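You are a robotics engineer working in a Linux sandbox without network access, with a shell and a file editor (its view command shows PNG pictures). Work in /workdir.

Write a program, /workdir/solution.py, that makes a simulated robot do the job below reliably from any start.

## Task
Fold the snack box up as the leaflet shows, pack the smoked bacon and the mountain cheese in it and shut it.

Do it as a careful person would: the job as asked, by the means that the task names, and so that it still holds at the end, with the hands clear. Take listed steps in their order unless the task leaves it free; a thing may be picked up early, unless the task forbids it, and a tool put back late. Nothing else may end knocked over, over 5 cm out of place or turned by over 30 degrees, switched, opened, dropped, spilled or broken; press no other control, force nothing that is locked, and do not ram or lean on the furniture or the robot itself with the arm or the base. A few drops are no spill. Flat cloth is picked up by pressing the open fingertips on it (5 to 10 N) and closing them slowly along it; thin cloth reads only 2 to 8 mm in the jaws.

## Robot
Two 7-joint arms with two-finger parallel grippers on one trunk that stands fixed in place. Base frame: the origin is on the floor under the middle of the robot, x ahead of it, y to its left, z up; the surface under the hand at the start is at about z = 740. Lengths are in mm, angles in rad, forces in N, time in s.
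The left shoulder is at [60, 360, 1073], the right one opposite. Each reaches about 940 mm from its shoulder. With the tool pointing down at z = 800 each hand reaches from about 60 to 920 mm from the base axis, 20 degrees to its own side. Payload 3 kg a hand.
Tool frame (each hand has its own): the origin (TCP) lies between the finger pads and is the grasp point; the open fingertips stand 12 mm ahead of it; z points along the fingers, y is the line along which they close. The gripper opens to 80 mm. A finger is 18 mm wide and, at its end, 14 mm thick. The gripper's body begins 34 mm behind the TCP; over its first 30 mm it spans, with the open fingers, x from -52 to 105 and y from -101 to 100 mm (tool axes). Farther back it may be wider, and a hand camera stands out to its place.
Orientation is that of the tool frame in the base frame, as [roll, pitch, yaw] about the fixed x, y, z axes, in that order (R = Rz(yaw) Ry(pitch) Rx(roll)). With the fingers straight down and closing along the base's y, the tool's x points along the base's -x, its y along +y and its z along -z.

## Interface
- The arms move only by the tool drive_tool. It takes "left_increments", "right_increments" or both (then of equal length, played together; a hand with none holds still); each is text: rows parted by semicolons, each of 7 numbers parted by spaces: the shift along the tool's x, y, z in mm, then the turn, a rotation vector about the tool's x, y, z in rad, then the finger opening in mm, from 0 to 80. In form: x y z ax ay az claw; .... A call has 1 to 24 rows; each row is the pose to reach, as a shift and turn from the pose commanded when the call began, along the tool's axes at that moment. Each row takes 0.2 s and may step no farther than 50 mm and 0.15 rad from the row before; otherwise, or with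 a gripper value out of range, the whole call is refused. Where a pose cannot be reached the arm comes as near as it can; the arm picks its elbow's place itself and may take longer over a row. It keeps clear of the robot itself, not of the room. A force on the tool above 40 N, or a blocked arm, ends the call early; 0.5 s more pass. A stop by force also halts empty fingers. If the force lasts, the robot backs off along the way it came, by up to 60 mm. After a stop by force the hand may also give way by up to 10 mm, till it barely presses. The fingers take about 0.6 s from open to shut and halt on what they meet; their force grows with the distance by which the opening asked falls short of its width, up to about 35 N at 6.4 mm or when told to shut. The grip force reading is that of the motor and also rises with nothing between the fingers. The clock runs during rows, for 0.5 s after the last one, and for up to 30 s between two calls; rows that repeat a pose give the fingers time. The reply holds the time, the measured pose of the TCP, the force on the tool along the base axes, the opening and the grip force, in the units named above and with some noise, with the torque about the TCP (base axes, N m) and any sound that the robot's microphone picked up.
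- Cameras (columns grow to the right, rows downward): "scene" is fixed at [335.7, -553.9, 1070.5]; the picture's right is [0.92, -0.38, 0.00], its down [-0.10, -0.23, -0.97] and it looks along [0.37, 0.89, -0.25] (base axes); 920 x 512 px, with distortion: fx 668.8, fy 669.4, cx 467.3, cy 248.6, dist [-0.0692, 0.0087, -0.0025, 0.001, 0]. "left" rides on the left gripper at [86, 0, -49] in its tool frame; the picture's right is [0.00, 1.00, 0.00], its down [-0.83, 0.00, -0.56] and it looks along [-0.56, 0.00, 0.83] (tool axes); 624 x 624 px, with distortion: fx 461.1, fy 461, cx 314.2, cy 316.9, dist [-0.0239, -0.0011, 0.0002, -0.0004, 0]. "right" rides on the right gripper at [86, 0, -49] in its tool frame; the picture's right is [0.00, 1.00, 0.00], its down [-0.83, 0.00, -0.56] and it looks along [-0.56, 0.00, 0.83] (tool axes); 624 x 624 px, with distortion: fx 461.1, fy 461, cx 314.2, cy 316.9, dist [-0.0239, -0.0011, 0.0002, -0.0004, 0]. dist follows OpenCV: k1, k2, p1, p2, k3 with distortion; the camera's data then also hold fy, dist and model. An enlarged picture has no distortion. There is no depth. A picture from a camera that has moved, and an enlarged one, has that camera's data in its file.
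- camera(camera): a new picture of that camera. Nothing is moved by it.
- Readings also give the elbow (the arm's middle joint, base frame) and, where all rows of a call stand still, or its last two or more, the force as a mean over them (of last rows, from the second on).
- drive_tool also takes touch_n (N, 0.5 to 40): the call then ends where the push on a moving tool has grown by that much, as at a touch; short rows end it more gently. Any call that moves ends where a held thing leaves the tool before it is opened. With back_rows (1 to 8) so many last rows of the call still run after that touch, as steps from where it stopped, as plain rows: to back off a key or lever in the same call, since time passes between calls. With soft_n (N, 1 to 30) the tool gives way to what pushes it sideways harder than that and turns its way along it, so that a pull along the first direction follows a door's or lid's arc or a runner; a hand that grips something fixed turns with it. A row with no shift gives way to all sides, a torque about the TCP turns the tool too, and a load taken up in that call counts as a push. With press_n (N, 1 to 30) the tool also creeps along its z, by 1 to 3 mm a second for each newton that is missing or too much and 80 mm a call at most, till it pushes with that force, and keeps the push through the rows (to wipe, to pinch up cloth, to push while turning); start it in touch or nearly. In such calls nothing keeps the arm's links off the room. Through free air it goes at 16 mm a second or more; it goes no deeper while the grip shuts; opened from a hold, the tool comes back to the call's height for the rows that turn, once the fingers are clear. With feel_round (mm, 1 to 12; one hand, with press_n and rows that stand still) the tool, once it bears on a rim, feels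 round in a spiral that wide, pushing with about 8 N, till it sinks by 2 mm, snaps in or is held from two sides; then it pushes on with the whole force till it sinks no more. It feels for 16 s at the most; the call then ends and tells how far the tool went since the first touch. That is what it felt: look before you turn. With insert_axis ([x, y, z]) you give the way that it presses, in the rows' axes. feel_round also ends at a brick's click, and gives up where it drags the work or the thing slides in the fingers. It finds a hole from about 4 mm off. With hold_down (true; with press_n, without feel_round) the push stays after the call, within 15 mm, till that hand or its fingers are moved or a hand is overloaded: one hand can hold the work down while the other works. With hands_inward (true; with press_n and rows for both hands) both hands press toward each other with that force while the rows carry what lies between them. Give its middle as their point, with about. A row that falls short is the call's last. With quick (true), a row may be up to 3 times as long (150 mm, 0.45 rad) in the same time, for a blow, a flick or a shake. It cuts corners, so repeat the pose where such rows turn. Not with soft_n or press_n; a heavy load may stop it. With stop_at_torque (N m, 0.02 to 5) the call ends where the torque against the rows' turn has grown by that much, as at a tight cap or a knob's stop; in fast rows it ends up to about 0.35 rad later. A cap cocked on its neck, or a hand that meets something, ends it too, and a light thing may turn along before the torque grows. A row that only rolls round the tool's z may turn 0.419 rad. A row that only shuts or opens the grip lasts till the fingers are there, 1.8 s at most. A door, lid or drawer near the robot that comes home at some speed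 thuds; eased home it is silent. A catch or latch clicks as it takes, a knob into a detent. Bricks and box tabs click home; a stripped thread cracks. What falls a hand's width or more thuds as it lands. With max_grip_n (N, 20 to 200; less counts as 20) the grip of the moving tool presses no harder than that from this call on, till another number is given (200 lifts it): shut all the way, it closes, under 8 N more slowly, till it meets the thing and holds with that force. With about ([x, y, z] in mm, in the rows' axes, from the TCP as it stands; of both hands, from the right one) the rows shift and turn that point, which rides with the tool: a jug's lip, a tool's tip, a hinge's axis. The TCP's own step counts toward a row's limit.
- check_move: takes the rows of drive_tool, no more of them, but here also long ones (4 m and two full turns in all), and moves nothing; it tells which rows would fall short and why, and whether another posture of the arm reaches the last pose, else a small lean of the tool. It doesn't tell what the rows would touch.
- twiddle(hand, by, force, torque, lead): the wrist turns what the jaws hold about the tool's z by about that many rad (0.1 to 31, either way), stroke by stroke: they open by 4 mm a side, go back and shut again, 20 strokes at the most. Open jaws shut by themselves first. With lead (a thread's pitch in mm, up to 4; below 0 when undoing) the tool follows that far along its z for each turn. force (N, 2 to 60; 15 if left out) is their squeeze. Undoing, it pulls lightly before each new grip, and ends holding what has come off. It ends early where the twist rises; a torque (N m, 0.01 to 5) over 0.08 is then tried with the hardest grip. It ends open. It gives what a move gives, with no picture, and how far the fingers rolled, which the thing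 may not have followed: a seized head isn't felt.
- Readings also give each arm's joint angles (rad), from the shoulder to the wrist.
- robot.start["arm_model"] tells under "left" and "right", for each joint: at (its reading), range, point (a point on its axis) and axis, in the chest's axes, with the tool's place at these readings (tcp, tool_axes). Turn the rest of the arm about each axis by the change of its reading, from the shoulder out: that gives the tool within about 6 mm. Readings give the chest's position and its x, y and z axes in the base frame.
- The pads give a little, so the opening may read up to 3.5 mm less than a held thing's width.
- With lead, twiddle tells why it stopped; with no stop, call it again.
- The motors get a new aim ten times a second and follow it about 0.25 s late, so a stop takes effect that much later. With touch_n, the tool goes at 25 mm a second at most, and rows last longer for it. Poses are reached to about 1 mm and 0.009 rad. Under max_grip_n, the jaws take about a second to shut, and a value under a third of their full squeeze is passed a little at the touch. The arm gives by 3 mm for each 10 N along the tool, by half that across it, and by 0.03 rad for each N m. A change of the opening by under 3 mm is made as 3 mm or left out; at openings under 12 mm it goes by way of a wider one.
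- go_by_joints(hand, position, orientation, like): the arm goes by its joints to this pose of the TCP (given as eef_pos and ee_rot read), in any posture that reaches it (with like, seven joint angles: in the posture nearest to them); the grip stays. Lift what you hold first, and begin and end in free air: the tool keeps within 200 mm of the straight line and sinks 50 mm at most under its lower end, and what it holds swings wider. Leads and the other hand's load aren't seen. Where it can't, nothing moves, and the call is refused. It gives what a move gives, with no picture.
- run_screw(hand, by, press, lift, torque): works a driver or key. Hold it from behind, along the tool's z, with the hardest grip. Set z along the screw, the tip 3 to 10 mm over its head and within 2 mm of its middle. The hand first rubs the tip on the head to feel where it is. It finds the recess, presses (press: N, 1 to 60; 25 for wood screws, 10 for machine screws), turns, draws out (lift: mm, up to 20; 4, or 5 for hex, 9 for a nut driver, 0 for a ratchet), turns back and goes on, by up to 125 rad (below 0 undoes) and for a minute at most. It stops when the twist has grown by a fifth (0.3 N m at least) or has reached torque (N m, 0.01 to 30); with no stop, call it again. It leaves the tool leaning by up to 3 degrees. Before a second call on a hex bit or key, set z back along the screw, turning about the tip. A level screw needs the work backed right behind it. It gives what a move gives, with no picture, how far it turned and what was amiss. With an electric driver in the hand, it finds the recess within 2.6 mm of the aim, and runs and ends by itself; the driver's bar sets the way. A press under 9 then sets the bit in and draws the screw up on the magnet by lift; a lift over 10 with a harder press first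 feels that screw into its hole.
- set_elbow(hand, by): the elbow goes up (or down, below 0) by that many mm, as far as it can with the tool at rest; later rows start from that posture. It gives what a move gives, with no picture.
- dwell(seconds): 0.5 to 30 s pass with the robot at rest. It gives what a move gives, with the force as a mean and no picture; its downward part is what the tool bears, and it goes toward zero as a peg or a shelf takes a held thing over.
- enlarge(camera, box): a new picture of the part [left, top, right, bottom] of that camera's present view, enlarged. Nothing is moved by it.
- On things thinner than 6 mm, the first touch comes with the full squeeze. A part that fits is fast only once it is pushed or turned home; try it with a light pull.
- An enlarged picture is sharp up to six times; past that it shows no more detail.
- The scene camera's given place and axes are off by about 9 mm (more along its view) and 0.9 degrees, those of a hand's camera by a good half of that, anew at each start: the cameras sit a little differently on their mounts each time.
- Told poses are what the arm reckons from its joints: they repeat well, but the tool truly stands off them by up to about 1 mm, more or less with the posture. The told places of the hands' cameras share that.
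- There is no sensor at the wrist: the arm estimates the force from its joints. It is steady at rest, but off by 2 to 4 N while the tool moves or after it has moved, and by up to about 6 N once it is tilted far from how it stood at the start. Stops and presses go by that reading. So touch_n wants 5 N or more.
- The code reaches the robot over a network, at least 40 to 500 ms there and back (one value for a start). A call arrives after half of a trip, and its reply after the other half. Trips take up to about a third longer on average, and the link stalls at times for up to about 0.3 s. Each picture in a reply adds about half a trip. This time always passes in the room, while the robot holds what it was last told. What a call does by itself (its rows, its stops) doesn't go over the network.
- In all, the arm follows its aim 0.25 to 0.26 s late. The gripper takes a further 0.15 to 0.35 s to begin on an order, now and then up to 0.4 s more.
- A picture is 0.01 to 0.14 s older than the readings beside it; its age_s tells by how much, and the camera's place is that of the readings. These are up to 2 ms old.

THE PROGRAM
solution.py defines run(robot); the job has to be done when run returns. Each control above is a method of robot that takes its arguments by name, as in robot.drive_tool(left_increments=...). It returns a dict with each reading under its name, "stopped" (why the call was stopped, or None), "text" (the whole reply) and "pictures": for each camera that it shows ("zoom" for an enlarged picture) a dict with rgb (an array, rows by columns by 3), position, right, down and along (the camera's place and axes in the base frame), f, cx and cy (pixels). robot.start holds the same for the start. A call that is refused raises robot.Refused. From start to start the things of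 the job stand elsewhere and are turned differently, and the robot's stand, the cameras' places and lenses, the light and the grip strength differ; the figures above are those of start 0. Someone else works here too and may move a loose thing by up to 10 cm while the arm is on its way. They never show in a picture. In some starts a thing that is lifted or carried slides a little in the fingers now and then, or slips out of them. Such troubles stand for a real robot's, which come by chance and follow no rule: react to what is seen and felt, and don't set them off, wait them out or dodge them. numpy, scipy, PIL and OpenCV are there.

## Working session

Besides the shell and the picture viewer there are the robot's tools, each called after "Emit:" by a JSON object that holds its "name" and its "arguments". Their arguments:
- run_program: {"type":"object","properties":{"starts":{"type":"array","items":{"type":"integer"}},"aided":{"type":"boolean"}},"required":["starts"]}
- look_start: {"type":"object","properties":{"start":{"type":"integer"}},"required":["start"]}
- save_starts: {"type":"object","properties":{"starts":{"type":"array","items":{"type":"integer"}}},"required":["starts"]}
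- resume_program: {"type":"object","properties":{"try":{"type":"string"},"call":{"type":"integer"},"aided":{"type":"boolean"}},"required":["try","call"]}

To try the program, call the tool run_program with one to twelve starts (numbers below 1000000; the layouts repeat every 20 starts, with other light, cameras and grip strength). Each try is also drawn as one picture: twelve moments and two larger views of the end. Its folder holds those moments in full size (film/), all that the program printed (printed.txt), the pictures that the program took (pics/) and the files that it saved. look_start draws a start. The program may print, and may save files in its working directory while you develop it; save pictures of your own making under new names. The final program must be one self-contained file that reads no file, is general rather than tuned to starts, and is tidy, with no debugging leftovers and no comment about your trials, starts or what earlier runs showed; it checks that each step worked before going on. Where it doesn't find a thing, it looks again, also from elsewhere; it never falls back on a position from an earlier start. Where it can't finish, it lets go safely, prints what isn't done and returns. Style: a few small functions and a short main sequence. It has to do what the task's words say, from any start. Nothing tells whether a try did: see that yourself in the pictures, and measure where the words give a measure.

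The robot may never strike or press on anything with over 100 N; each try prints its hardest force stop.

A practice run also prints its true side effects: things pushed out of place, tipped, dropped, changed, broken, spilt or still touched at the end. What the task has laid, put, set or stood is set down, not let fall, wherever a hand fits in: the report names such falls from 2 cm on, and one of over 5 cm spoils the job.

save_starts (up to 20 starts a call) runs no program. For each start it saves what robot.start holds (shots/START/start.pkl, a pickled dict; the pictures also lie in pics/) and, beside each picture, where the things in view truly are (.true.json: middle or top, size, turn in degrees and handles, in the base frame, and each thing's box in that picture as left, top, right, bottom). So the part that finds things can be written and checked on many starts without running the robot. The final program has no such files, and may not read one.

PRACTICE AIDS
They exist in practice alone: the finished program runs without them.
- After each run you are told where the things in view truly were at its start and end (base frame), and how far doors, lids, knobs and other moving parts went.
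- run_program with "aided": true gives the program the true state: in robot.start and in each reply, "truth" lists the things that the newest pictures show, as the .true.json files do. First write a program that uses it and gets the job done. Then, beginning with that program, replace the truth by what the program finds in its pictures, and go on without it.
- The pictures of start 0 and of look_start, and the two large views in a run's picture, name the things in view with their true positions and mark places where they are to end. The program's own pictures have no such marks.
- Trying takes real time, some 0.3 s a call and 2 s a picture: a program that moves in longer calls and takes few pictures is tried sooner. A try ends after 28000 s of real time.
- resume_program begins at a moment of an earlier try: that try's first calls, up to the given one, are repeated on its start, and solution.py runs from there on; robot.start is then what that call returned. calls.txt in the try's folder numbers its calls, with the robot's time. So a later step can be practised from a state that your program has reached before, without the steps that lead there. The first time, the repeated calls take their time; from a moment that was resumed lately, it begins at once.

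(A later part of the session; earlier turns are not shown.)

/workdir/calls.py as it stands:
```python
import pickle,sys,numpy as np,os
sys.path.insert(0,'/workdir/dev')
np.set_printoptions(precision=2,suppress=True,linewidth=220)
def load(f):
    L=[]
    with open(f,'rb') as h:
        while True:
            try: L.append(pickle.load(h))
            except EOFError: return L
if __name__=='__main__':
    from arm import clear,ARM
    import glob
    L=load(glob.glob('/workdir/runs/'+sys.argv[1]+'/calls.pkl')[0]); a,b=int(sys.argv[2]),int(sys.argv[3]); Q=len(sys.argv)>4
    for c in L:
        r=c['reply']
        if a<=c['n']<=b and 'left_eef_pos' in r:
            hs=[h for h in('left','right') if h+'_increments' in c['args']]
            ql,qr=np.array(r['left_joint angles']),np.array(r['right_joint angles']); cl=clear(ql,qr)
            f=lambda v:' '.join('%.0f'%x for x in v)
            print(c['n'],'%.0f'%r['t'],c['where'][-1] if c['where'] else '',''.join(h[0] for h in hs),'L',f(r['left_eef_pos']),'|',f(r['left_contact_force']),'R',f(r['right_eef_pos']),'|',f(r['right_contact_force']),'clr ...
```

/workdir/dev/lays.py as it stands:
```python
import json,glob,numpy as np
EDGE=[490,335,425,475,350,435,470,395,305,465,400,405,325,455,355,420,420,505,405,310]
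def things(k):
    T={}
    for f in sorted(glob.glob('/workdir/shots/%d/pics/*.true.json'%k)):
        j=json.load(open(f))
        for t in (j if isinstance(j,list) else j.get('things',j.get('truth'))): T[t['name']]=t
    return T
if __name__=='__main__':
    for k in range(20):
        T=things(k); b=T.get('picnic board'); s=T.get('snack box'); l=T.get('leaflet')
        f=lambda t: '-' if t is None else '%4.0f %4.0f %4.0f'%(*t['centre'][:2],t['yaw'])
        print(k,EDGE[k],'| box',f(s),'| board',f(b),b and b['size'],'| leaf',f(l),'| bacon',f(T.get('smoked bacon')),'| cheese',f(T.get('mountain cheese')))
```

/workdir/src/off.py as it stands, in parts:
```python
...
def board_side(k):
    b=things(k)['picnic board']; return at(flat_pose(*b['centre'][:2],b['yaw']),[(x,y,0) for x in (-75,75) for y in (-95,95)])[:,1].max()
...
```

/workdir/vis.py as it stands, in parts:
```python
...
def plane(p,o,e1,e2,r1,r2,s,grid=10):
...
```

Emit:
{"name": "run_program", "arguments": {"starts": [6,0,8,12,3], "aided": true}}

```text
start 6: the program ran to its end; ended at 684 s after 260 calls; force stops 0; side effects: none; picture: runs/057_start6/film.png
truly, at the start (base frame, mm): snack box middle [680.0, 127.0, 741.0], turned 0.0 degrees; smoked bacon middle [702.0, -226.0, 757.0], turned -87.0 degrees; snack box inside top [680.0, 129.0, 743.0], turned 0.0 degrees; mountain cheese middle [610.0, -231.0, 757.0], turned -87.0 degrees; snack box left back ear middle [564.0, 247.0, 741.0], turned to 0.0 degrees (shut 90.0, open 0.0); snack box left side middle [565.0, 127.0, 741.0], turned to 0.0 degrees (shut 90.0, open 0.0); snack box back wall middle [680.0, 248.0, 741.0], turned to -0.0 degrees (shut 90.0, open 0.0); snack box left lid wing middle [573.0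, 366.0, 741.0], turned to 0.0 degrees (shut 90.0, open 0.0); picnic board middle [656.0, -228.0, 744.0], turned -87.0 degrees; snack box lid middle [679.0, 364.0, 741.0], turned to 0.0 degrees (shut 90.0, open 0.0); snack box left front ear middle [566.0, 4.0, 741.0], turned to -0.0 degrees (shut 90.0, open 0.0); snack box inner wall middle [682.0, -48.0, 741.0], turned to 0.0 degrees (shut 90.0, open 0.0); snack box right back ear middle [795.0, 248.0, 741.0], turned to 0.0 degrees (shut 90.0, open 0.0); snack box front wall middle [681.0, 7.0, 741.0], turned to -0.0 degrees (shut 90.0, open 0.0); snack box wall top middle [681.0, -21.0, 741.0], turned to -0.0 degrees (shut 90.0, open 0.0); snack box right side middle [796.0, 128.0, 741.0], turned to 0.0 degrees (shut 90.0, open 0.0)
truly, at the end (base frame, mm): snack box middle [562.0, -60.0, 741.0], turned 9.0 degrees; smoked bacon middle [702.0, -226.0, 757.0], turned -86.0 degrees; snack box inside top [562.0, -58.0, 743.0], turned 9.0 degrees; mountain cheese middle [610.0, -229.0, 757.0], turned -87.0 degrees; picnic board middle [656.0, -229.0, 744.0], turned -87.0 degrees; snack box wall top middle [577.0, -152.0, 790.0], turned to 77.7 degrees (shut 90.0, open 0.0); snack box front wall middle [578.0, -155.0, 766.0], turned to 89.5 degrees (shut 90.0, open 0.0); snack box inner wall middle [577.0, -148.0, 767.0], turned to 101.2 degrees (shut 90.0, open 0.0); snack box left front ear middle [515.0, -162.0, 766.0], turned to 89.6 degrees (shut 90.0, open 0.0); snack box left side middle [472.0, -74.0, 766.0], turned to 88.9 degrees (shut 90.0, open 0.0); snack box left back ear middle [483.0, 25.0, 766.0], turned to 84.2 degrees (shut 90.0, open 0.0); snack box left lid wing middle [441.0, 150.0, 801.0],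 turned to 90.7 degrees (shut 90.0, open 0.0); snack box back wall middle [544.0, 59.0, 746.0], turned to 10.1 degrees (shut 90.0, open 0.0); snack box right back ear middle [612.0, 46.0, 766.0], turned to 82.8 degrees (shut 90.0, open 0.0); snack box lid middle [526.0, 167.0, 782.0], turned to 10.6 degrees (shut 90.0, open 0.0); snack box right side middle [653.0, -45.0, 766.0], turned to 88.9 degrees (shut 90.0, open 0.0)
truly, parts that move: snack box left back ear turns from 90 (shut) to 0 (open) degrees: 0 at the start, -16.5 to 144.8 on the way, 84.2 at the end; snack box left side turns from 90 (shut) to 0 (open) degrees: 0 at the start, 0 to 142 on the way, 88.9 at the end; snack box back wall turns from 90 (shut) to 0 (open) degrees: -0 at the start, -0.2 to 10.1 on the way, 10.1 at the end; snack box left lid wing turns from 90 (shut) to 0 (open) degrees: 0 at the start, 0 to 154.2 on the way, 90.7 at the end; snack box lid turns from 90 (shut) to 0 (open) degrees: 0 at the start, 0 to 36 on the way, 10.6 at the end; snack box left front ear turns from 90 (shut) to 0 (open) degrees: -0 at the start, -16.5 to 145.7 on the way, 89.6 at the end; snack box inner wall turns from 90 (shut) to 0 (open) degrees: 0 at the start, -0.3 to 107.7 on the way, 101.2 at the end; snack box right back ear turns from 90 (shut) to 0 (open) degrees: 0 at the start, -15.3 to 142.6 on the way, 82.8 at the end
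110 c45 #11 moved [-4.2  0.2  1.1] fs=83 ffe=-3
  c59 fold_sides/near/lift_panel right hand: row 2 (row 2: the arm would meet the other arm; short by 3.0 mm and 0.0 rad)
158 c60 #13 moved [6.8 2.2 2. ] ns=84 nfe=-4 nbe=-4
198 c73 #15 moved [ 0.  0. -0.] ns=80 nbe=84
220 c81 #17 moved [ 0.  0. -0.] fs=80 fbe=83
253 c94 #19 moved [ 0.  0. -0.] ffe=85
275 c102 #21 moved [ 0.  0. -0.] nfe=85
    push 14 [90.0, 74.9, 105.4] [-2.1 -2.5 19.1] 9.4
    push 10 [90.0, 77.9, 102.5] [-0.5 -2.4 21.4] 9.4
  c127 fold_front/lock_front heard: click, click
    push 6 [89.8, 82.9, 97.6] [-1.5 -3.8 25.7] 9.4
350 c132 #23 moved [-0.6  0.7 -0.1] fs=89 ffe=90 nfe=90 fw=89 wt=85 iw=94
358 c136 #24 moved [-0.8  0.  -0. ] ns=89
415 c155 #27 moved [-1.3 -2.4 -0.9] nw=91
455 c170 #29 moved [1.  1.6 1.4] fw=90
486 c183 #31 moved [-0.6 -1.6 -0.5] f=63
504 c190 #33 moved [ 0.   1.7 -0. ] iw=97
  c193 raise_lid left hand: row 20 (row 20: the arm would meet the other arm; short by 14.0 mm and 0.035 rad)
raising the lid: a pose is out of reach
530 c200 #34 moved [ -3.3 -29.6   7.5] wt=82 bw=9 l=9
  c210 raise_lid left hand: row 19 (row 19: the arm would meet the other arm; short by 17.0 mm and 0.035 rad)
raising the lid: a pose is out of reach
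573 c217 #37 moved [-1.  -3.8  0.9] 
590 c224 #39 moved [ 0.3  1.7 -0.2] iw=100
  c227 raise_lid left hand: row 19 (row 19: the arm would meet the other arm; short by 12.0 mm and 0.035 rad)
  c229 raise_lid left hand: row 1 (row 1: the arm would meet the other arm; short by 31.0 mm and 0.07 rad)
raising the lid: a pose is out of reach
622 c236 #40 moved [-0.6 -2.   0.6] wt=79
  c246 raise_lid left hand: row 19 (row 19: the arm would meet the other arm; short by 6.0 mm and 0.017 rad)
  c248 raise_lid left hand: row 1 (row 1: the arm would meet the other arm; short by 29.0 mm and 0.07 rad)
raising the lid: a pose is out of reach
Not done: raising the lid, and all that follows it.

start 0: the program ran to its end; ended at 570 s after 249 calls; force stops 5, the hardest at 51 N; side effects: none; picture: runs/057_start0/film.png
truly, at the start (base frame, mm): snack box middle [634.0, 247.0, 741.0], turned -27.0 degrees; smoked bacon middle [712.0, -77.0, 757.0], turned -94.0 degrees; snack box inside top [634.0, 248.0, 743.0], turned -27.0 degrees; mountain cheese middle [620.0, -70.0, 757.0], turned -94.0 degrees; snack box left side middle [530.0, 299.0, 741.0], turned to 0.0 degrees (shut 90.0, open 0.0); snack box left back ear middle [584.0, 406.0, 741.0], turned to 0.0 degrees (shut 90.0, open 0.0); snack box left front ear middle [475.0, 189.0, 741.0], turned to -0.0 degrees (shut 90.0, open 0.0); snack box back wall middle [688.0, 355.0, 741.0], turned to -0.0 degrees (shut 90.0, open 0.0); snack box front wall middle [579.0, 139.0, 741.0], turned to -0.0 degrees (shut 90.0, open 0.0); picnic board middle [666.0, -73.0, 744.0], turned -94.0 degrees; snack box left lid wing middle [646.0, 508.0, 741.0], turned to 0.0 degrees (shut 90.0, open 0.0); snack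 box wall top middle [567.0, 114.0, 741.0], turned to -0.0 degrees (shut 90.0, open 0.0); snack box inner wall middle [555.0, 90.0, 741.0], turned to 0.0 degrees (shut 90.0, open 0.0); snack box lid middle [739.0, 458.0, 741.0], turned to 0.0 degrees (shut 90.0, open 0.0); snack box right side middle [737.0, 195.0, 741.0], turned to 0.0 degrees (shut 90.0, open 0.0); snack box right back ear middle [791.0, 303.0, 741.0], turned to 0.0 degrees (shut 90.0, open 0.0)
truly, at the end (base frame, mm): snack box middle [590.0, 128.0, 742.0], turned 0.0 degrees; smoked bacon middle [712.0, -77.0, 757.0], turned -94.0 degrees; snack box inside top [590.0, 130.0, 743.0], turned 0.0 degrees; mountain cheese middle [620.0, -70.0, 757.0], turned -94.0 degrees; picnic board middle [666.0, -73.0, 744.0], turned -94.0 degrees; snack box wall top middle [589.0, 35.0, 790.0], turned to 79.5 degrees (shut 90.0, open 0.0); snack box front wall middle [589.0, 31.0, 766.0], turned to 89.5 degrees (shut 90.0, open 0.0); snack box inner wall middle [589.0, 38.0, 767.0], turned to 99.5 degrees (shut 90.0, open 0.0); snack box left front ear middle [527.0, 35.0, 766.0], turned to 89.6 degrees (shut 90.0, open 0.0); snack box left side middle [498.0, 129.0, 766.0], turned to 88.9 degrees (shut 90.0, open 0.0); snack box left back ear middle [526.0, 225.0, 766.0], turned to 83.2 degrees (shut 90.0, open 0.0); snack box back wall middle [591.0, 249.0, 741.0], turned to -0.0 degrees (shut 90.0, open 0.0); snack box right back ear middle [656.0, 224.0, 766.0], turned to 82.6 degrees (shut 90.0, open 0.0); snack box right side middle [682.0, 127.0, 766.0], turned to 88.9 degrees (shut 90.0, open 0.0); snack box left lid wing middle [486.0, 369.0, 742.0], turned to 0.5 degrees (shut 90.0, open 0.0);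 snack box lid middle [592.0, 364.0, 741.0], turned to 0.0 degrees (shut 90.0, open 0.0)
truly, parts that move: snack box left side turns from 90 (shut) to 0 (open) degrees: 0 at the start, 0 to 143.3 on the way, 88.9 at the end; snack box left back ear turns from 90 (shut) to 0 (open) degrees: 0 at the start, -19.7 to 144.2 on the way, 83.2 at the end; snack box left front ear turns from 90 (shut) to 0 (open) degrees: -0 at the start, -19.7 to 145.7 on the way, 89.6 at the end; snack box back wall turns from 90 (shut) to 0 (open) degrees: -0 at the start, -0 to 0.8 on the way, -0 at the end; snack box front wall turns from 90 (shut) to 0 (open) degrees: -0 at the start, -0 to 93 on the way, 89.5 at the end; snack box left lid wing turns from 90 (shut) to 0 (open) degrees: 0 at the start, 0 to 0.5 on the way, 0.5 at the end; snack box wall top turns from 90 (shut) to 0 (open) degrees: -0 at the start, -0 to 83.3 on the way, 79.5 at the end; snack box inner wall turns from 90 (shut) to 0 (open) degrees: 0 at the start, -0.3 to 119.9 on the way, 99.5 at the end
 22 c13 #3 moved [ 9.  -1.1 -5.9] 
squaring up the blank: not yet
 36 c22 #5 moved [ 2.6 -0.8 -1.5] 
112 c55 #13 moved [-5.4  0.3  0.9] 
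the far side: not yet
146 c69 #15 moved [-4.4  0.5  0.9] fs=83
189 c84 #17 moved [4.2 1.7 1.3] ns=84 nfe=-7 nbe=-7
222 c97 #19 moved [ 0.  0. -0.] ns=80 nbe=83
242 c105 #21 moved [ 0.  0. -0.] fs=79 fbe=83
271 c118 #23 moved [0. 0. 0.] ffe=83
291 c126 #25 moved [0. 0. 0.] nfe=84
  c145 fold_front/roll_front stopped in row 3 (right hand): the force on the tool passed its limit at 49 N
the front wall: stopped in row 3 (right hand): the force on the tool passed its limit at 49 N (the readings are from after the stop); the commanded pose is now the measured one
344 c150 #27 moved [ 1.6 11.   0. ] fs=83 ns=84 fw=52 wt=30 iw=33
    push 14 [90.5, 60.3, 119.2] [-1.3 -2.8 11. ] 9.0
    push 10 [90.5, 61.2, 118.4] [-3.  -3.8 18.4] 9.0
    push 6 [90.1, 67.9, 112.0] [-2.1 -3.7 21.1] 9.3
    push 2 [89.9, 79.8, 100.7] [ 0.5 -3.9 25.6] 9.3
  c171 fold_front/lock_front heard: click, click
    push 2 [89.9, 83.3, 97.2] [ 3.5 -6.1 25.4] 9.3
396 c176 #28 moved [-0.8 -0.3 -0.4] fs=89 ffe=90 nfe=90 fw=90 wt=82 iw=98
403 c180 #29 moved [-0.8  0.2  0. ] ns=89
  c194 crease_lid/lift_panel stopped in row 6 (left hand): the force on the tool passed its limit at 45 N
the near wing: stopped in row 6 (left hand): the force on the tool passed its limit at 45 N (the readings are from after the stop); the commanded pose is now the measured one
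  c209 crease_lid/lift_panel stopped in row 6 (left hand): the force on the tool passed its limit at 44 N
the near wing: stopped in row 6 (left hand): the force on the tool passed its limit at 44 N (the readings are from after the stop); the commanded pose is now the measured one
  c223 crease_lid/lift_panel stopped in row 9 (left hand): the force on the tool passed its limit at 51 N
the near wing: stopped in row 9 (left hand): the force on the tool passed its limit at 51 N (the readings are from after the stop); the commanded pose is now the measured one
  c238 crease_lid/lift_panel stopped in row 6 (left hand): the force on the tool passed its limit at 44 N
the near wing: stopped in row 6 (left hand): the force on the tool passed its limit at 44 N (the readings are from after the stop); the commanded pose is now the measured one
Not done: the near wing, and all that follows it.

start 8: the program ran to its end; ended at 339 s after 151 calls; force stops 0; side effects: none; picture: runs/057_start8/film.png
truly, at the start (base frame, mm): snack box middle [484.0, 273.0, 741.0], turned 31.0 degrees; smoked bacon middle [544.0, -63.0, 757.0], turned -103.0 degrees; snack box inside top [483.0, 274.0, 743.0], turned 31.0 degrees; mountain cheese middle [454.0, -42.0, 757.0], turned -103.0 degrees; picnic board middle [499.0, -52.0, 744.0], turned -103.0 degrees; snack box right side middle [583.0, 332.0, 741.0], turned to 0.0 degrees (shut 90.0, open 0.0); snack box back wall middle [422.0, 377.0, 741.0], turned to -0.0 degrees (shut 90.0, open 0.0); snack box right back ear middle [522.0, 435.0, 741.0], turned to 0.0 degrees (shut 90.0, open 0.0); snack box left side middle [384.0, 214.0, 741.0], turned to 0.0 degrees (shut 90.0, open 0.0); snack box left back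 ear middle [323.0, 318.0, 741.0], turned to 0.0 degrees (shut 90.0, open 0.0); snack box front wall middle [545.0, 169.0, 741.0], turned to -0.0 degrees (shut 90.0, open 0.0); snack box lid middle [364.0, 476.0, 741.0], turned to -0.0 degrees (shut 90.0, open 0.0); snack box right front ear middle [646.0, 226.0, 741.0], turned to -0.0 degrees (shut 90.0, open 0.0); snack box right lid wing middle [453.0, 533.0, 741.0], turned to 0.0 degrees (shut 90.0, open 0.0); snack box wall top middle [559.0, 145.0, 741.0], turned to -0.0 degrees (shut 90.0, open 0.0); leaflet middle [784.0, 251.0, 873.0], turned -93.0 degrees
truly, at the end (base frame, mm): snack box middle [409.0, 300.0, 742.0], turned 4.0 degrees; smoked bacon middle [544.0, -63.0, 757.0], turned -103.0 degrees; snack box inside top [408.0, 302.0, 743.0], turned 4.0 degrees; mountain cheese middle [454.0, -42.0, 757.0], turned -103.0 degrees; snack box inner wall middle [420.0, 126.0, 742.0], turned to 0.0 degrees (shut 90.0, open 0.0); snack box wall top middle [418.0, 152.0, 742.0], turned to -0.0 degrees (shut 90.0, open 0.0); picnic board middle [499.0, -52.0, 744.0], turned -103.0 degrees; snack box left front ear middle [318.0, 172.0, 765.0], turned to -9.8 degrees (shut 90.0, open 0.0); snack box front wall middle [416.0, 180.0, 742.0], turned to 0.0 degrees (shut 90.0, open 0.0); snack box left side middle [315.0, 294.0, 766.0], turned to 84.8 degrees (shut 90.0, open 0.0); snack box right front ear middle [516.0, 185.0, 765.0], turned to -12.6 degrees (shut 90.0, open 0.0); snack box left back ear middle [303.0, 413.0, 765.0], turned to -9.8 degrees (shut 90.0, open 0.0); snack box back wall middle [401.0, 421.0, 742.0], turned to -0.0 degrees (shut 90.0, open 0.0); snack box right side middle [502.0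, 306.0, 766.0], turned to 86.0 degrees (shut 90.0, open 0.0); snack box right back ear middle [500.0, 426.0, 765.0], turned to -12.7 degrees (shut 90.0, open 0.0); snack box left lid wing middle [287.0, 532.0, 742.0], turned to 0.1 degrees (shut 90.0, open 0.0)
truly, parts that move: snack box right side turns from 90 (shut) to 0 (open) degrees: 0 at the start, 0 to 146.7 on the way, 86 at the end; snack box back wall turns from 90 (shut) to 0 (open) degrees: -0 at the start, -0 to -0 on the way, -0 at the end; snack box right back ear turns from 90 (shut) to 0 (open) degrees: 0 at the start, -27.9 to 0.1 on the way, -12.7 at the end; snack box left side turns from 90 (shut) to 0 (open) degrees: 0 at the start, -0.2 to 144.8 on the way, 84.8 at the end; snack box left back ear turns from 90 (shut) to 0 (open) degrees: 0 at the start, -24 to 0.1 on the way, -9.8 at the end; snack box front wall turns from 90 (shut) to 0 (open) degrees: -0 at the start, -0 to -0 on the way, 0 at the end; snack box lid turns from 90 (shut) to 0 (open) degrees: -0 at the start, -0 to -0 on the way, 0 at the end; snack box right front ear turns from 90 (shut) to 0 (open) degrees: -0 at the start, -27.9 to -0 on the way, -12.6 at the end
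 22 c13 #3 moved [10.5  3.4  5.2] 
squaring up the blank: not yet
113 c55 #13 moved [-3.8  0.3  0.9] 
the far side: not yet
the far side: not yet
181 c83 #17 moved [-1.4  0.5  0.3] fs=86 ffe=-13 fbe=-13
224 c98 #19 moved [3.2 1.3 1.1] ns=85 nfe=-10 nbe=-10
  c104 fold_ears/turn_ear left hand: row 8 (row 8: the arm would meet the robot's body; short by 17.0 mm and 0.0 rad)
the near back ear: a pose is out of reach
  c116 fold_ears/turn_ear left hand: row 8 (row 8: the arm would meet the robot's body; short by 19.0 mm and 0.0 rad)
the near back ear: a pose is out of reach
  c128 fold_ears/turn_ear left hand: row 8 (row 8: the arm would meet the robot's body; short by 17.0 mm and 0.0 rad)
the near back ear: a pose is out of reach
  c140 fold_ears/turn_ear left hand: row 8 (row 8: the arm would meet the robot's body; short by 19.0 mm and 0.0 rad)
the near back ear: a pose is out of reach
Not done: the near back ear, and all that follows it.

start 12: the program ran to its end; ended at 294 s after 125 calls; force stops 0; side effects: none; picture: runs/057_start12/film.png
truly, at the start (base frame, mm): snack box middle [546.0, 71.0, 741.0], turned -4.0 degrees; smoked bacon middle [553.0, -264.0, 757.0], turned -91.0 degrees; snack box inside top [546.0, 73.0, 743.0], turned -4.0 degrees; mountain cheese middle [461.0, -263.0, 757.0], turned -91.0 degrees; snack box back wall middle [554.0, 192.0, 741.0], turned to -0.0 degrees (shut 90.0, open 0.0); picnic board middle [507.0, -264.0, 744.0], turned -91.0 degrees; snack box right back ear middle [669.0, 183.0, 741.0], turned to 0.0 degrees (shut 90.0, open 0.0); snack box right side middle [661.0, 63.0, 741.0], turned to 0.0 degrees (shut 90.0, open 0.0); snack box left back ear middle [439.0, 199.0, 741.0], turned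 to 0.0 degrees (shut 90.0, open 0.0); snack box lid middle [562.0, 307.0, 741.0], turned to 0.0 degrees (shut 90.0, open 0.0); snack box left side middle [430.0, 79.0, 741.0], turned to 0.0 degrees (shut 90.0, open 0.0); leaflet middle [832.0, 0.0, 873.0], turned -80.0 degrees; snack box right lid wing middle [668.0, 303.0, 741.0], turned to 0.0 degrees (shut 90.0, open 0.0); snack box front wall middle [537.0, -49.0, 741.0], turned to -0.0 degrees (shut 90.0, open 0.0); snack box inner wall middle [533.0, -103.0, 741.0], turned to 0.0 degrees (shut 90.0, open 0.0); snack box right front ear middle [652.0, -59.0, 741.0], turned to -0.0 degrees (shut 90.0, open 0.0)
truly, at the end (base frame, mm): snack box middle [431.0, 71.0, 742.0], turned 1.0 degrees; smoked bacon middle [553.0, -264.0, 757.0], turned -91.0 degrees; snack box inside top [431.0, 73.0, 743.0], turned 1.0 degrees; mountain cheese middle [461.0, -263.0, 757.0], turned -91.0 degrees; snack box inner wall middle [435.0, -104.0, 742.0], turned to 0.0 degrees (shut 90.0, open 0.0); picnic board middle [507.0, -264.0, 744.0], turned -91.0 degrees; snack box wall top middle [434.0, -77.0, 742.0], turned to -0.0 degrees (shut 90.0, open 0.0); snack box left front ear middle [335.0, -53.0, 765.0], turned to -9.2 degrees (shut 90.0, open 0.0); snack box front wall middle [434.0, -50.0, 742.0], turned to 0.0 degrees (shut 90.0, open 0.0); snack box right front ear middle [529.0, -49.0, 765.0], turned to -0.8 degrees (shut 90.0, open 0.0); snack box left side middle [338.0, 69.0, 766.0], turned to 84.7 degrees (shut 90.0, open 0.0); snack box left back ear middle [331.0, 189.0, 765.0], turned to -9.2 degrees (shut 90.0, open 0.0); snack box back wall middle [429.0, 192.0, 741.0], turned to -0.0 degrees (shut 90.0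, open 0.0); snack box right side middle [526.0, 73.0, 765.0], turned to 82.7 degrees (shut 90.0, open 0.0); snack box right back ear middle [524.0, 193.0, 765.0], turned to -0.8 degrees (shut 90.0, open 0.0); snack box left lid wing middle [320.0, 308.0, 742.0], turned to 0.1 degrees (shut 90.0, open 0.0)
truly, parts that move: snack box back wall turns from 90 (shut) to 0 (open) degrees: -0 at the start, -0 to -0 on the way, -0 at the end; snack box right back ear turns from 90 (shut) to 0 (open) degrees: 0 at the start, -13.2 to 0 on the way, -0.8 at the end; snack box right side turns from 90 (shut) to 0 (open) degrees: 0 at the start, 0 to 140.8 on the way, 82.7 at the end; snack box left back ear turns from 90 (shut) to 0 (open) degrees: 0 at the start, -23 to 0 on the way, -9.2 at the end; snack box lid turns from 90 (shut) to 0 (open) degrees: 0 at the start, 0 to 0 on the way, 0 at the end; snack box left side turns from 90 (shut) to 0 (open) degrees: 0 at the start, 0 to 144.4 on the way, 84.7 at the end; snack box right lid wing turns from 90 (shut) to 0 (open) degrees: 0 at the start, 0 to 0.1 on the way, 0.1 at the end; snack box front wall turns from 90 (shut) to 0 (open) degrees: -0 at the start, -0 to -0 on the way, 0 at the end
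102 c45 #11 moved [-4.2 -0.1  1.2] fs=83
  c51 fold_sides/near/lift_panel right hand: row 13 (row 13: the arm would meet the other arm; short by 19.0 mm and 0.14 rad)
the near side: a pose is out of reach
178 c72 #14 moved [5.7 2.5 1.6] ns=85 nfe=-9 nbe=-9
  c78 fold_ears/turn_ear left hand: row 7 (row 7: the arm would meet the robot's body; short by 28.0 mm and 0.0 rad)
the near back ear: a pose is out of reach
  c90 fold_ears/turn_ear left hand: row 7 (row 7: the arm would meet the robot's body; short by 33.0 mm and 0.0 rad)
the near back ear: a pose is out of reach
  c102 fold_ears/turn_ear left hand: row 7 (row 7: the arm would meet the robot's body; short by 33.0 mm and 0.0 rad)
the near back ear: a pose is out of reach
  c114 fold_ears/turn_ear left hand: row 7 (row 7: the arm would meet the robot's body; short by 33.0 mm and 0.0 rad)
the near back ear: a pose is out of reach
Not done: the near back ear, and all that follows it.

start 3: the program ran to its end; ended at 742 s after 315 calls; force stops 1, the hardest at 45 N; side effects: snack box flap is still touched; picture: runs/057_start3/film.png
truly, at the start (base frame, mm): snack box middle [662.0, 243.0, 741.0], turned 53.0 degrees; smoked bacon middle [642.0, -59.0, 757.0], turned -4.0 degrees; snack box inside top [660.0, 244.0, 743.0], turned 53.0 degrees; mountain cheese middle [637.0, -151.0, 757.0], turned -4.0 degrees; snack box back wall middle [565.0, 316.0, 741.0], turned to 0.0 degrees (shut 90.0, open 0.0); snack box left back ear middle [496.0, 223.0, 741.0], turned to 0.0 degrees (shut 90.0, open 0.0); snack box lid middle [474.0, 385.0, 741.0], turned to -0.0 degrees (shut 90.0, open 0.0); snack box right back ear middle [636.0, 407.0, 741.0], turned to 0.0 degrees (shut 90.0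, open 0.0); snack box left side middle [592.0, 150.0, 741.0], turned to 0.0 degrees (shut 90.0, open 0.0); snack box left lid wing middle [407.0, 303.0, 741.0], turned to 0.0 degrees (shut 90.0, open 0.0); snack box right side middle [732.0, 335.0, 741.0], turned to -0.0 degrees (shut 90.0, open 0.0); picnic board middle [639.0, -105.0, 744.0], turned -4.0 degrees; snack box right lid wing middle [535.0, 472.0, 741.0], turned to 0.0 degrees (shut 90.0, open 0.0); snack box front wall middle [758.0, 169.0, 741.0], turned to -0.0 degrees (shut 90.0, open 0.0); snack box lid flap middle [385.0, 453.0, 741.0], turned to -0.0 degrees (shut 90.0, open 0.0); snack box left front ear middle [689.0, 76.0, 741.0], turned to 0.0 degrees (shut 90.0, open 0.0)
truly, at the end (base frame, mm): snack box middle [552.0, 91.0, 741.0], turned 15.0 degrees; smoked bacon middle [540.0, 132.0, 752.0], turned 15.0 degrees; snack box inside top [551.0, 92.0, 743.0], turned 15.0 degrees; mountain cheese middle [559.0, 58.0, 752.0], turned 15.0 degrees; snack box lid flap middle [517.0, 219.0, 952.0], turned to 69.9 degrees (shut 90.0, open 0.0); snack box left lid wing middle [434.0, 190.0, 858.0], turned to 87.3 degrees (shut 90.0, open 0.0); snack box lid middle [514.0, 231.0, 853.0], turned to 61.6 degrees (shut 90.0, open 0.0); picnic board middle [640.0, -106.0, 744.0], turned -3.0 degrees; snack box wall top middle [577.0, 0.0, 790.0], turned to 76.0 degrees (shut 90.0, open 0.0); snack box left front ear middle [516.0, -16.0, 766.0], turned to 89.6 degrees (shut 90.0, open 0.0); snack box right lid wing middle [603.0, 236.0, 858.0], turned to 86.9 degrees (shut 90.0, open 0.0); snack box front wall middle [577.0, -3.0, 766.0], turned to 89.6 degrees (shut 90.0, open 0.0); snack box inner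 wall middle [576.0, 4.0, 768.0], turned to 102.9 degrees (shut 90.0, open 0.0); snack box left back ear middle [464.0, 166.0, 766.0], turned to 83.0 degrees (shut 90.0, open 0.0); snack box left side middle [463.0, 66.0, 766.0], turned to 88.9 degrees (shut 90.0, open 0.0); snack box back wall middle [521.0, 205.0, 752.0], turned to 25.1 degrees (shut 90.0, open 0.0)
truly, parts that move: snack box back wall turns from 90 (shut) to 0 (open) degrees: 0 at the start, -0.1 to 90.6 on the way, 25.1 at the end; snack box left back ear turns from 90 (shut) to 0 (open) degrees: 0 at the start, -14.4 to 143.8 on the way, 83 at the end; snack box lid turns from 90 (shut) to 0 (open) degrees: -0 at the start, -0 to 88.4 on the way, 61.6 at the end; snack box right back ear turns from 90 (shut) to 0 (open) degrees: 0 at the start, -15.9 to 143.9 on the way, 87.2 at the end; snack box left side turns from 90 (shut) to 0 (open) degrees: 0 at the start, 0 to 141.4 on the way, 88.9 at the end; snack box left lid wing turns from 90 (shut) to 0 (open) degrees: 0 at the start, 0 to 153.6 on the way, 87.3 at the end; snack box right side turns from 90 (shut) to 0 (open) degrees: -0 at the start, -0 to 141.9 on the way, 88.9 at the end; snack box right lid wing turns from 90 (shut) to 0 (open) degrees: 0 at the start, 0 to 152.2 on the way, 86.9 at the end
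 24 c13 #3 moved [15.   7.3  7.2] 
squaring up the blank: not yet
 37 c22 #5 moved [3.7 0.7 1.4] 
110 c55 #13 moved [-4.2  0.1  0.6] fs=83 ffe=-4 fbe=-4
  c61 fold_sides/near/lift_panel right hand: row 13 (row 13: the arm would meet the other arm; short by 5.0 mm and 0.035 rad)
152 c70 #15 moved [6.8 2.2 2.1] ns=83
184 c83 #17 moved [ 0.1 -0.  -0. ] ns=80 nbe=83
203 c91 #19 moved [ 0. -0.  0.] fs=79 fbe=83
231 c104 #21 moved [0. 0. 0.] ffe=84
250 c112 #23 moved [0. 0. 0.] nfe=83
  c131 fold_front/roll_front stopped in row 2 (right hand): the force on the tool passed its limit at 45 N
the front wall: stopped in row 2 (right hand): the force on the tool passed its limit at 45 N (the readings are from after the stop); the commanded pose is now the measured one
302 c136 #25 moved [ 1.6 14.3  0.4] fs=84 ns=83 fw=52 wt=31 iw=27
    push 14 [90.1, 68.1, 111.9] [-3.8  1.1 13.2] 9.4
    push 10 [90.0, 68.6, 111.4] [-5.1 -0.8 19. ] 9.4
    push 6 [90.0, 75.5, 104.8] [-5.9 -1.9 23.9] 9.4
  c156 fold_front/lock_front heard: click, click
    push 2 [89.7, 81.4, 99.1] [-6.8 -4.7 28.2] 9.4
  c160 fold_front/lock_front right hand: row 7 (row 7: the arm would meet the other arm; short by 7.0 mm and 0.0 rad)
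350 c161 #26 moved [-1.6 -0.7 -0.7] ns=89 ffe=90 nfe=90 fw=90 wt=80 iw=99
356 c165 #27 moved [-0.4  0.2  0.2] fs=89
404 c184 #30 moved [-3.2 -2.6 -1.6] nw=90
438 c199 #32 moved [-0.4  2.4  1. ] fw=89
465 c212 #34 moved [-0.3 -1.4 -0.3] f=60
479 c219 #36 moved [-0.1 -0.5  0.2] iw=102
503 c227 #37 moved [-0.   0.7  0. ] wt=77 bw=18 l=19
582 c256 #42 moved [-0.1 -1.2  0.3] fbe=87 nbe=87 bw=63 l=60 f=52
shutting the lid: not yet
633 c274 #43 moved [ 1.  -2.7 -0. ] f=56
shutting the lid: not yet
shutting the lid: not yet
shutting the lid: not yet
742 c315 #46 moved [-20.6 -12.1  15.5] nbe=83 nw=87 f=70
Not done: shutting the lid, and all that follows it.
```

```bash
cd /workdir
cat > /tmp/a.py <<'E'
import sys; sys.path.insert(0,'/workdir/src')
from off import *
for k in range(20):
    l=things(k).get('leaflet'); print(k,EDGE[k],round(board_side(k)),l and (l['centre'][:2],l['yaw'],l['centre'][0]-EDGE[k]),end=' | ')
print(things(8)['leaflet'])
E
python /tmp/a.py; python calls.py 057_start0 44 54; python calls.py 057_start0 138 146; python calls.py 057_start0 190 194;  python calls.py 057_start6 191 193 q
```

```text
0 490 8 None | 1 335 -42 None | 2 425 -99 None | 3 475 -5 None | 4 350 19 None | 5 435 -198 None | 6 470 -148 None | 7 395 -178 None | 8 305 42 ([784.0, 251.0], -93.0, 479.0) | 9 465 -188 None | 10 400 -30 None | 11 405 -171 None | 12 325 -187 ([832.0, 0.0], -80.0, 507.0) | 13 455 -130 None | 14 355 -96 ([869.0, 158.0], -102.0, 514.0) | 15 420 -129 None | 16 420 -130 ([918.0, 111.0], -94.0, 498.0) | 17 505 -99 None | 18 405 -36 None | 19 310 -26 None | {'name': 'leaflet', 'centre': [784.0, 251.0, 873.0], 'size': [420.0, 193.0, 265.0], 'yaw': -93.0, 'tilt': 0, 'foot_top_z': [740.0, 1005.0], 'box': [181, 77, 406, 303]}
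44 83 lift_panel l L 757 284 765 | -1 1 1 R 542 235 758 | 2 2 14 clr 75(7,7)
45 84 skim l L 756 283 759 | -2 1 1 R 542 235 758 | 2 2 14 clr 74(7,7)
46 86 skim l L 756 283 755 | -3 -1 6 R 542 235 758 | 2 3 14 clr 75(7,7)
47 88 lift_panel l L 745 286 758 | 10 0 1 R 539 234 758 | -6 -2 17 clr 70(7,7)
48 90 lift_panel l L 736 284 777 | 1 -1 1 R 539 234 758 | -5 -1 17 clr 68(7,7)
49 92 lift_panel l L 744 285 759 | 10 1 -0 R 539 234 758 | -6 -1 18 clr 70(7,7)
50 97 lift_panel l L 703 284 791 | 0 1 1 R 539 234 758 | -5 -2 18 clr 46(7,7)
51 100 lift_panel l L 668 285 771 | -1 0 1 R 539 234 758 | -5 -2 18 clr 22(7,7)
52 107 wait  L 668 285 770 | -1 0 1 R 539 234 758 | -5 -1 18 clr 22(7,7)
53 110 lift_panel l L 714 285 790 | -1 0 1 R 539 235 758 | -5 -2 18 clr 56(7,7)
54 112 lift_panel l L 757 284 875 | -0 -0 1 R 539 235 758 | -4 -1 18 clr 112(7,7)
138 320 roll_front r L 590 400 755 | 0 1 17 R 595 59 805 | 1 1 1 clr 124(5,7)
139 325 roll_front r L 590 400 755 | 1 2 16 R 593 163 804 | -2 -9 4 clr 56(5,7)
140 326 roll_front r L 590 400 755 | 1 2 16 R 594 178 804 | -1 -7 9 clr 41(5,7)
141 328 roll_front r L 590 400 755 | 2 2 16 R 594 182 804 | -2 -9 14 clr 34(5,7)
142 330 roll_front r L 590 401 755 | 2 2 15 R 594 185 803 | -4 -10 22 clr 25(7,7)
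143 331 roll_front r L 590 401 755 | 2 2 15 R 595 188 803 | -3 -5 28 clr 14(7,7)
144 333 roll_front r L 590 401 755 | 2 2 15 R 595 187 800 | -5 -2 32 clr 14(7,7)
145 334 roll_front r L 591 401 756 | -0 -1 0 R 596 187 799 | -0 -2 3 clr 14(7,7)
146 336 release lr L 590 401 852 | 0 -0 -0 R 595 187 852 | 0 0 2 clr 10(7,7)
190 430 lift_panel l L 440 410 877 | 1 -0 1 R 583 326 758 | 0 1 14 clr 50(7,5)
192 433 lift_panel l L 440 411 761 | 1 0 2 R 583 326 758 | -1 1 15 clr 66(7,7)
193 436 lift_panel l L 444 411 744 | -32 0 12 R 583 326 758 | 2 3 13 clr 56(7,7)
194 437 lift_panel l L 444 410 746 | -2 1 0 R 583 325 758 | 0 -0 3 clr 55(7,7)
191 508 raise_lid l L 567 308 765 | 1 -1 0 R 568 -121 779 | -1 2 3 clr 209(2,4) [-0.94  0.84  0.88  2.25 -0.97  0.54  0.66] [ 1.62  1.32 -1.25  2.04  1.48  1.18 -0.36] sw 36 69
192 510 raise_lid l L 567 304 765 | 0 -0 -1 R 568 -121 779 | -1 2 3 clr 209(2,4) [-0.93  0.84  0.87  2.25 -0.97  0.53  0.67] [ 1.62  1.32 -1.25  2.04  1.48  1.18 -0.36] sw 36 69
193 515 raise_lid l L 568 146 969 | 0 0 0 R 568 -121 779 | -3 0 2 clr -1(7,5) [-0.42  0.5   1.07  1.94 -0.81  1.4   0.99] [ 1.63  1.32 -1.25  2.04  1.49  1.18 -0.36] sw 25 69
```

```bash
cd /workdir; cat > ang.py <<'E'
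import sys,glob; from calls import load
L=load(glob.glob('/workdir/runs/'+sys.argv[1]+'/calls.pkl')[0]); a,b=int(sys.argv[2]),int(sys.argv[3]); names=sys.argv[4].split(',')
f=lambda v:' '.join('%.0f'%x for x in v)
for c in L:
    r=c['reply']
    if a<=c['n']<=b and 'left_eef_pos' in r:
        T={t['name'].replace('snack box ',''):t for t in r['truth']}; hs=[h for h in('left','right') if h+'_increments' in c['args']]
        print(c['n'],c['where'][-1] if c['where'] else '',[T[n]['now'] if n in T else None for n in names],'box',f(T['snack box']['centre']) if 'snack box' in T else '',*['%s %s | %s w%.0f'%(h[0],' '.join('%.1f'%x for x in r[h+'_eef_pos']),f(r[h+'_contact_force']),r[h+'_grip_width']) for h in hs])
E
python ang.py 057_start0 131 145 'front wall,wall top,inner wall'; python ang.py 057_start6 109 122 'front wall,wall top,inner wall'; for a in "0 192 194" "3 175 179" "6 146 150"; do set -- $a; python ang.py 057_start$1 $2 $3 'left lid wing,lid'; done
```

```text
131 skim [0.0, -0.0, 0.0] box 591 267 741 r 595.0 48.6 752.4 | -2 -3 6 w0
132 raise_front [0.0, -0.0, 0.0] box 591 267 741 r 596.3 57.4 753.0 | -1 -9 2 w0
133 raise_front [19.1, 19.4, 13.9] box 591 268 741 r 595.0 78.8 809.2 | 0 -6 2 w0
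134 raise_front [2.7, 4.0, -0.3] box 591 268 741 r 595.0 48.3 756.5 | -0 1 1 w0
135 raise_front [48.1, 50.8, 12.6] box 592 268 741 r 593.9 137.1 827.8 | 1 -3 4 w0
136 raise_front [84.0, 59.0, 12.0] box 592 268 741 r 592.5 190.1 817.2 | 1 -1 5 w0
137 raise_front [39.4, 29.2, 1.4] box 592 268 741 r 594.8 80.3 812.2 | 0 0 0 w0
138 roll_front [39.4, 29.2, 1.4] box 592 268 741 r 594.9 58.7 805.1 | 1 1 1 w52
139 roll_front [92.0, 44.4, 14.4] box 592 268 741 r 593.1 163.1 804.0 | -2 -9 4 w51
140 roll_front [93.0, 57.3, 12.5] box 592 268 741 r 594.1 177.9 803.8 | -1 -7 9 w45
141 roll_front [92.8, 54.6, 26.1] box 592 268 741 r 594.3 181.7 803.9 | -2 -9 14 w41
142 roll_front [92.3, 52.3, 37.8] box 592 268 741 r 594.4 184.6 803.1 | -4 -10 22 w39
143 roll_front [91.8, 52.3, 42.4] box 592 268 741 r 594.6 187.6 803.2 | -3 -5 28 w34
144 roll_front [91.2, 40.9, 64.1] box 592 268 741 r 594.6 186.9 800.0 | -5 -2 32 w31
145 roll_front [90.7, 50.5, 59.8] box 593 270 742 r 596.1 186.7 798.7 | -0 -2 3 w29
109 raise_front [16.8, 24.0, 13.9] box 579 113 741 r 589.3 -74.6 809.0 | -0 -1 2 w0
110 raise_front [0.9, 6.9, -0.3] box 579 113 741 r 590.2 -105.4 755.4 | -1 2 2 w0
111 raise_front [46.7, 55.3, 11.1] box 579 113 741 r 585.9 -17.2 827.4 | 0 -1 2 w0
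112 raise_front [82.8, 64.6, 10.0] box 579 113 741 r 583.0 36.2 816.1 | -3 0 11 w0
113 raise_front [39.4, 32.6, 1.5] box 579 113 741 r 588.5 -73.5 811.7 | -0 1 2 w0
114 roll_front [39.4, 32.6, 1.5] box 579 113 741 r 589.9 -96.0 804.5 | 2 0 2 w52
115 roll_front [91.8, 46.9, 13.0] box 579 113 741 r 584.5 8.7 803.6 | -1 -7 4 w51
116 roll_front [91.6, 50.3, 25.1] box 579 113 741 r 585.5 22.2 803.4 | 1 -8 9 w45
117 roll_front [91.2, 52.0, 40.3] box 579 113 741 r 584.5 28.7 799.3 | 1 -4 9 w42
118 roll_front [90.9, 52.8, 58.6] box 579 113 741 r 583.7 31.4 792.8 | 1 -0 7 w39
119 roll_front [90.1, 64.0, 61.6] box 579 113 741 r 583.5 31.9 787.3 | 1 3 7 w35
120 roll_front [89.9, 69.5, 71.1] box 579 113 741 r 583.5 29.1 781.5 | -1 2 9 w28
121 roll_front [89.2, 82.7, 70.5] box 579 113 741 r 583.5 28.4 767.7 | 2 2 7 w28
122 roll_front [88.6, 87.4, 75.2] box 579 113 741 r 583.7 25.4 764.4 | 3 2 5 w22
192 lift_panel [0.0, 0.0] box 590 130 742 l 440.3 410.6 760.7 | 1 0 2 w0
193 lift_panel [0.0, 0.0] box 590 130 742 l 444.0 411.0 744.0 | -32 0 12 w0
194 lift_panel [0.0, 0.0] box 590 129 742 l 444.3 409.8 746.1 | -2 1 0 w0
175 lift_panel [0.1, 0.0] box 574 115 742 l 424.7 396.8 877.2 | 3 0 0 w0
177 lift_panel [0.1, 0.0] box 574 115 742 l 423.5 396.1 761.0 | 1 0 2 w0
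178 lift_panel [-0.0, 0.0] box 573 113 742 l 435.6 397.0 743.2 | -6 0 2 w0
179 lift_panel [77.2, 0.0] box 571 112 742 l 466.9 396.5 779.0 | -4 0 3 w0
146 lift_panel [0.0, 0.1] box 570 -26 742 l 421.2 255.3 878.1 | 0 0 -0 w0
148 lift_panel [0.0, 0.1] box 570 -26 742 l 419.9 254.8 761.6 | 0 -1 0 w0
149 lift_panel [0.0, 0.0] box 569 -28 742 l 430.8 254.9 744.5 | -10 1 0 w0
150 lift_panel [78.9, 0.0] box 569 -28 742 l 463.1 254.4 779.7 | -7 -0 2 w0
```

```bash
cd /workdir; for a in "0 45 50" "0 59 64" "8 45 50" "8 59 64" "8 73 78" "6 35 40" "12 35 40"; do set -- $a; python ang.py 057_start$1 $2 $3 'right side' | cut -d' ' -f1,3- | tr '\n' ';' | sed 's/ w0//g; s/box //g'; echo; done
```

```text
45 [0.0] 597 266 741 l 756.2 283.3 759.4 | -2 1 1;46 [0.0] 597 266 741 l 756.5 282.8 754.6 | -3 -1 6;47 [1.9] 593 265 741 l 744.8 285.5 758.0 | 10 0 1;48 [0.0] 593 266 741 l 736.5 283.9 776.9 | 1 -1 1;49 [2.8] 593 266 741 l 744.3 284.6 758.8 | 10 1 -0;50 [0.0] 592 266 741 l 703.4 284.4 791.3 | 0 1 1;
59 [0.0] 593 266 741 l 751.0 286.1 759.9 | 0 -0 1;60 [0.0] 593 266 741 l 751.5 285.6 754.6 | -2 0 4;61 [2.0] 588 266 741 l 739.6 287.7 757.0 | 10 2 1;62 [27.7] 588 266 741 l 733.7 288.0 777.4 | 7 3 -1;63 [9.9] 588 266 741 l 738.8 286.3 758.2 | 9 0 2;64 [81.8] 588 266 741 l 700.2 286.7 794.8 | 4 -1 5;
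45 [0.0] 412 301 741 l 569.4 326.4 759.1 | 0 -0 3;46 [0.0] 412 301 741 l 569.9 326.3 754.9 | -3 0 9;47 [1.7] 408 301 741 l 559.0 327.9 757.7 | 13 2 1;48 [0.0] 408 301 741 l 549.4 326.3 777.3 | -0 1 -0;49 [-0.0] 408 301 741 l 554.5 326.1 758.1 | 2 1 2;50 [0.0] 408 301 741 l 516.7 325.3 791.6 | -0 -0 3;
59 [0.0] 408 301 741 l 566.0 329.3 759.5 | -2 0 2;60 [0.0] 409 301 741 l 565.5 329.2 755.0 | -5 1 8;61 [2.1] 406 302 741 l 555.8 331.4 757.6 | 14 1 2;62 [0.0] 407 302 741 l 545.3 329.1 777.5 | -1 0 1;63 [-0.0] 406 303 741 l 550.0 329.4 757.9 | 2 2 2;64 [0.0] 407 302 741 l 513.0 327.4 791.4 | -1 1 1;
73 [0.0] 407 302 741 l 564.4 330.7 760.2 | 0 -0 2;74 [0.0] 407 302 741 l 564.4 331.2 755.0 | -3 -0 9;75 [1.9] 405 303 741 l 554.5 332.5 757.4 | 16 1 1;76 [29.2] 404 303 741 l 547.9 332.0 778.5 | 10 5 -1;77 [11.9] 405 303 741 l 554.2 332.0 758.4 | 15 1 2;78 [86.9] 405 303 741 l 512.7 329.7 793.1 | 4 -1 4;
35 [0.0] 577 110 741 l 736.0 132.4 760.1 | 1 -0 -2;36 [0.0] 577 110 741 l 735.7 132.2 754.8 | 1 -0 3;37 [2.7] 573 110 741 l 724.4 134.1 757.3 | 14 -0 -2;38 [28.3] 573 110 741 l 718.8 134.1 778.1 | 9 2 -4;39 [13.0] 573 110 741 l 723.4 131.8 758.7 | 11 -2 -0;40 [81.7] 573 110 741 l 685.0 131.9 795.0 | 7 -1 3;
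35 [0.0] 432 71 741 l 591.0 89.2 759.7 | -0 0 1;36 [0.0] 432 71 741 l 590.7 89.3 755.1 | -2 0 6;37 [1.3] 428 71 741 l 579.6 91.2 757.4 | 12 0 1;38 [25.6] 428 71 742 l 574.1 91.6 777.0 | 9 2 -1;39 [9.5] 428 71 741 l 578.8 90.5 758.4 | 10 -1 1;40 [81.2] 428 71 741 l 540.6 91.0 794.2 | 7 1 6;
```

```bash
cd /workdir; cat > looks.py <<'E'
import sys,glob,cv2,numpy as np; from calls import load
def looks(run):
    L=load(glob.glob('/workdir/runs/'+run+'/looks.pkl')[0])
    for l in L: l['pic']['rgb']=cv2.imdecode(l['pic']['rgb'],1); l['pic'].update({k:np.array(v) for k,v in l['pic'].items() if isinstance(v,(list,tuple))})
    return L
E
cat > /tmp/a.py <<'E'
import sys; sys.path.insert(0,'/workdir')
from looks import *; from vis import *
O=[]
for run,e in (('057_start0',490),('057_start3',475)):
    L=looks(run); print([(i,int(l['t'])) for i,l in enumerate(L) if 350<l['t']<440])
    for i in (0,1,[i for i,l in enumerate(L) if l['t']>(425 if e==490 else 380)][0]):
        O.append(plane(L[i]['pic'],(0,0,740),(0,1,0),(1,0,0),(-400,600),(e-70,e+60),.8,20)[:,:])
cv2.imwrite('/workdir/view/m.png',np.vstack(O))
E
python /tmp/a.py
```

```text
[(28, 396), (29, 402), (30, 414), (31, 429)]
[(27, 356), (28, 367), (29, 381), (30, 404), (31, 408), (32, 438)]
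```

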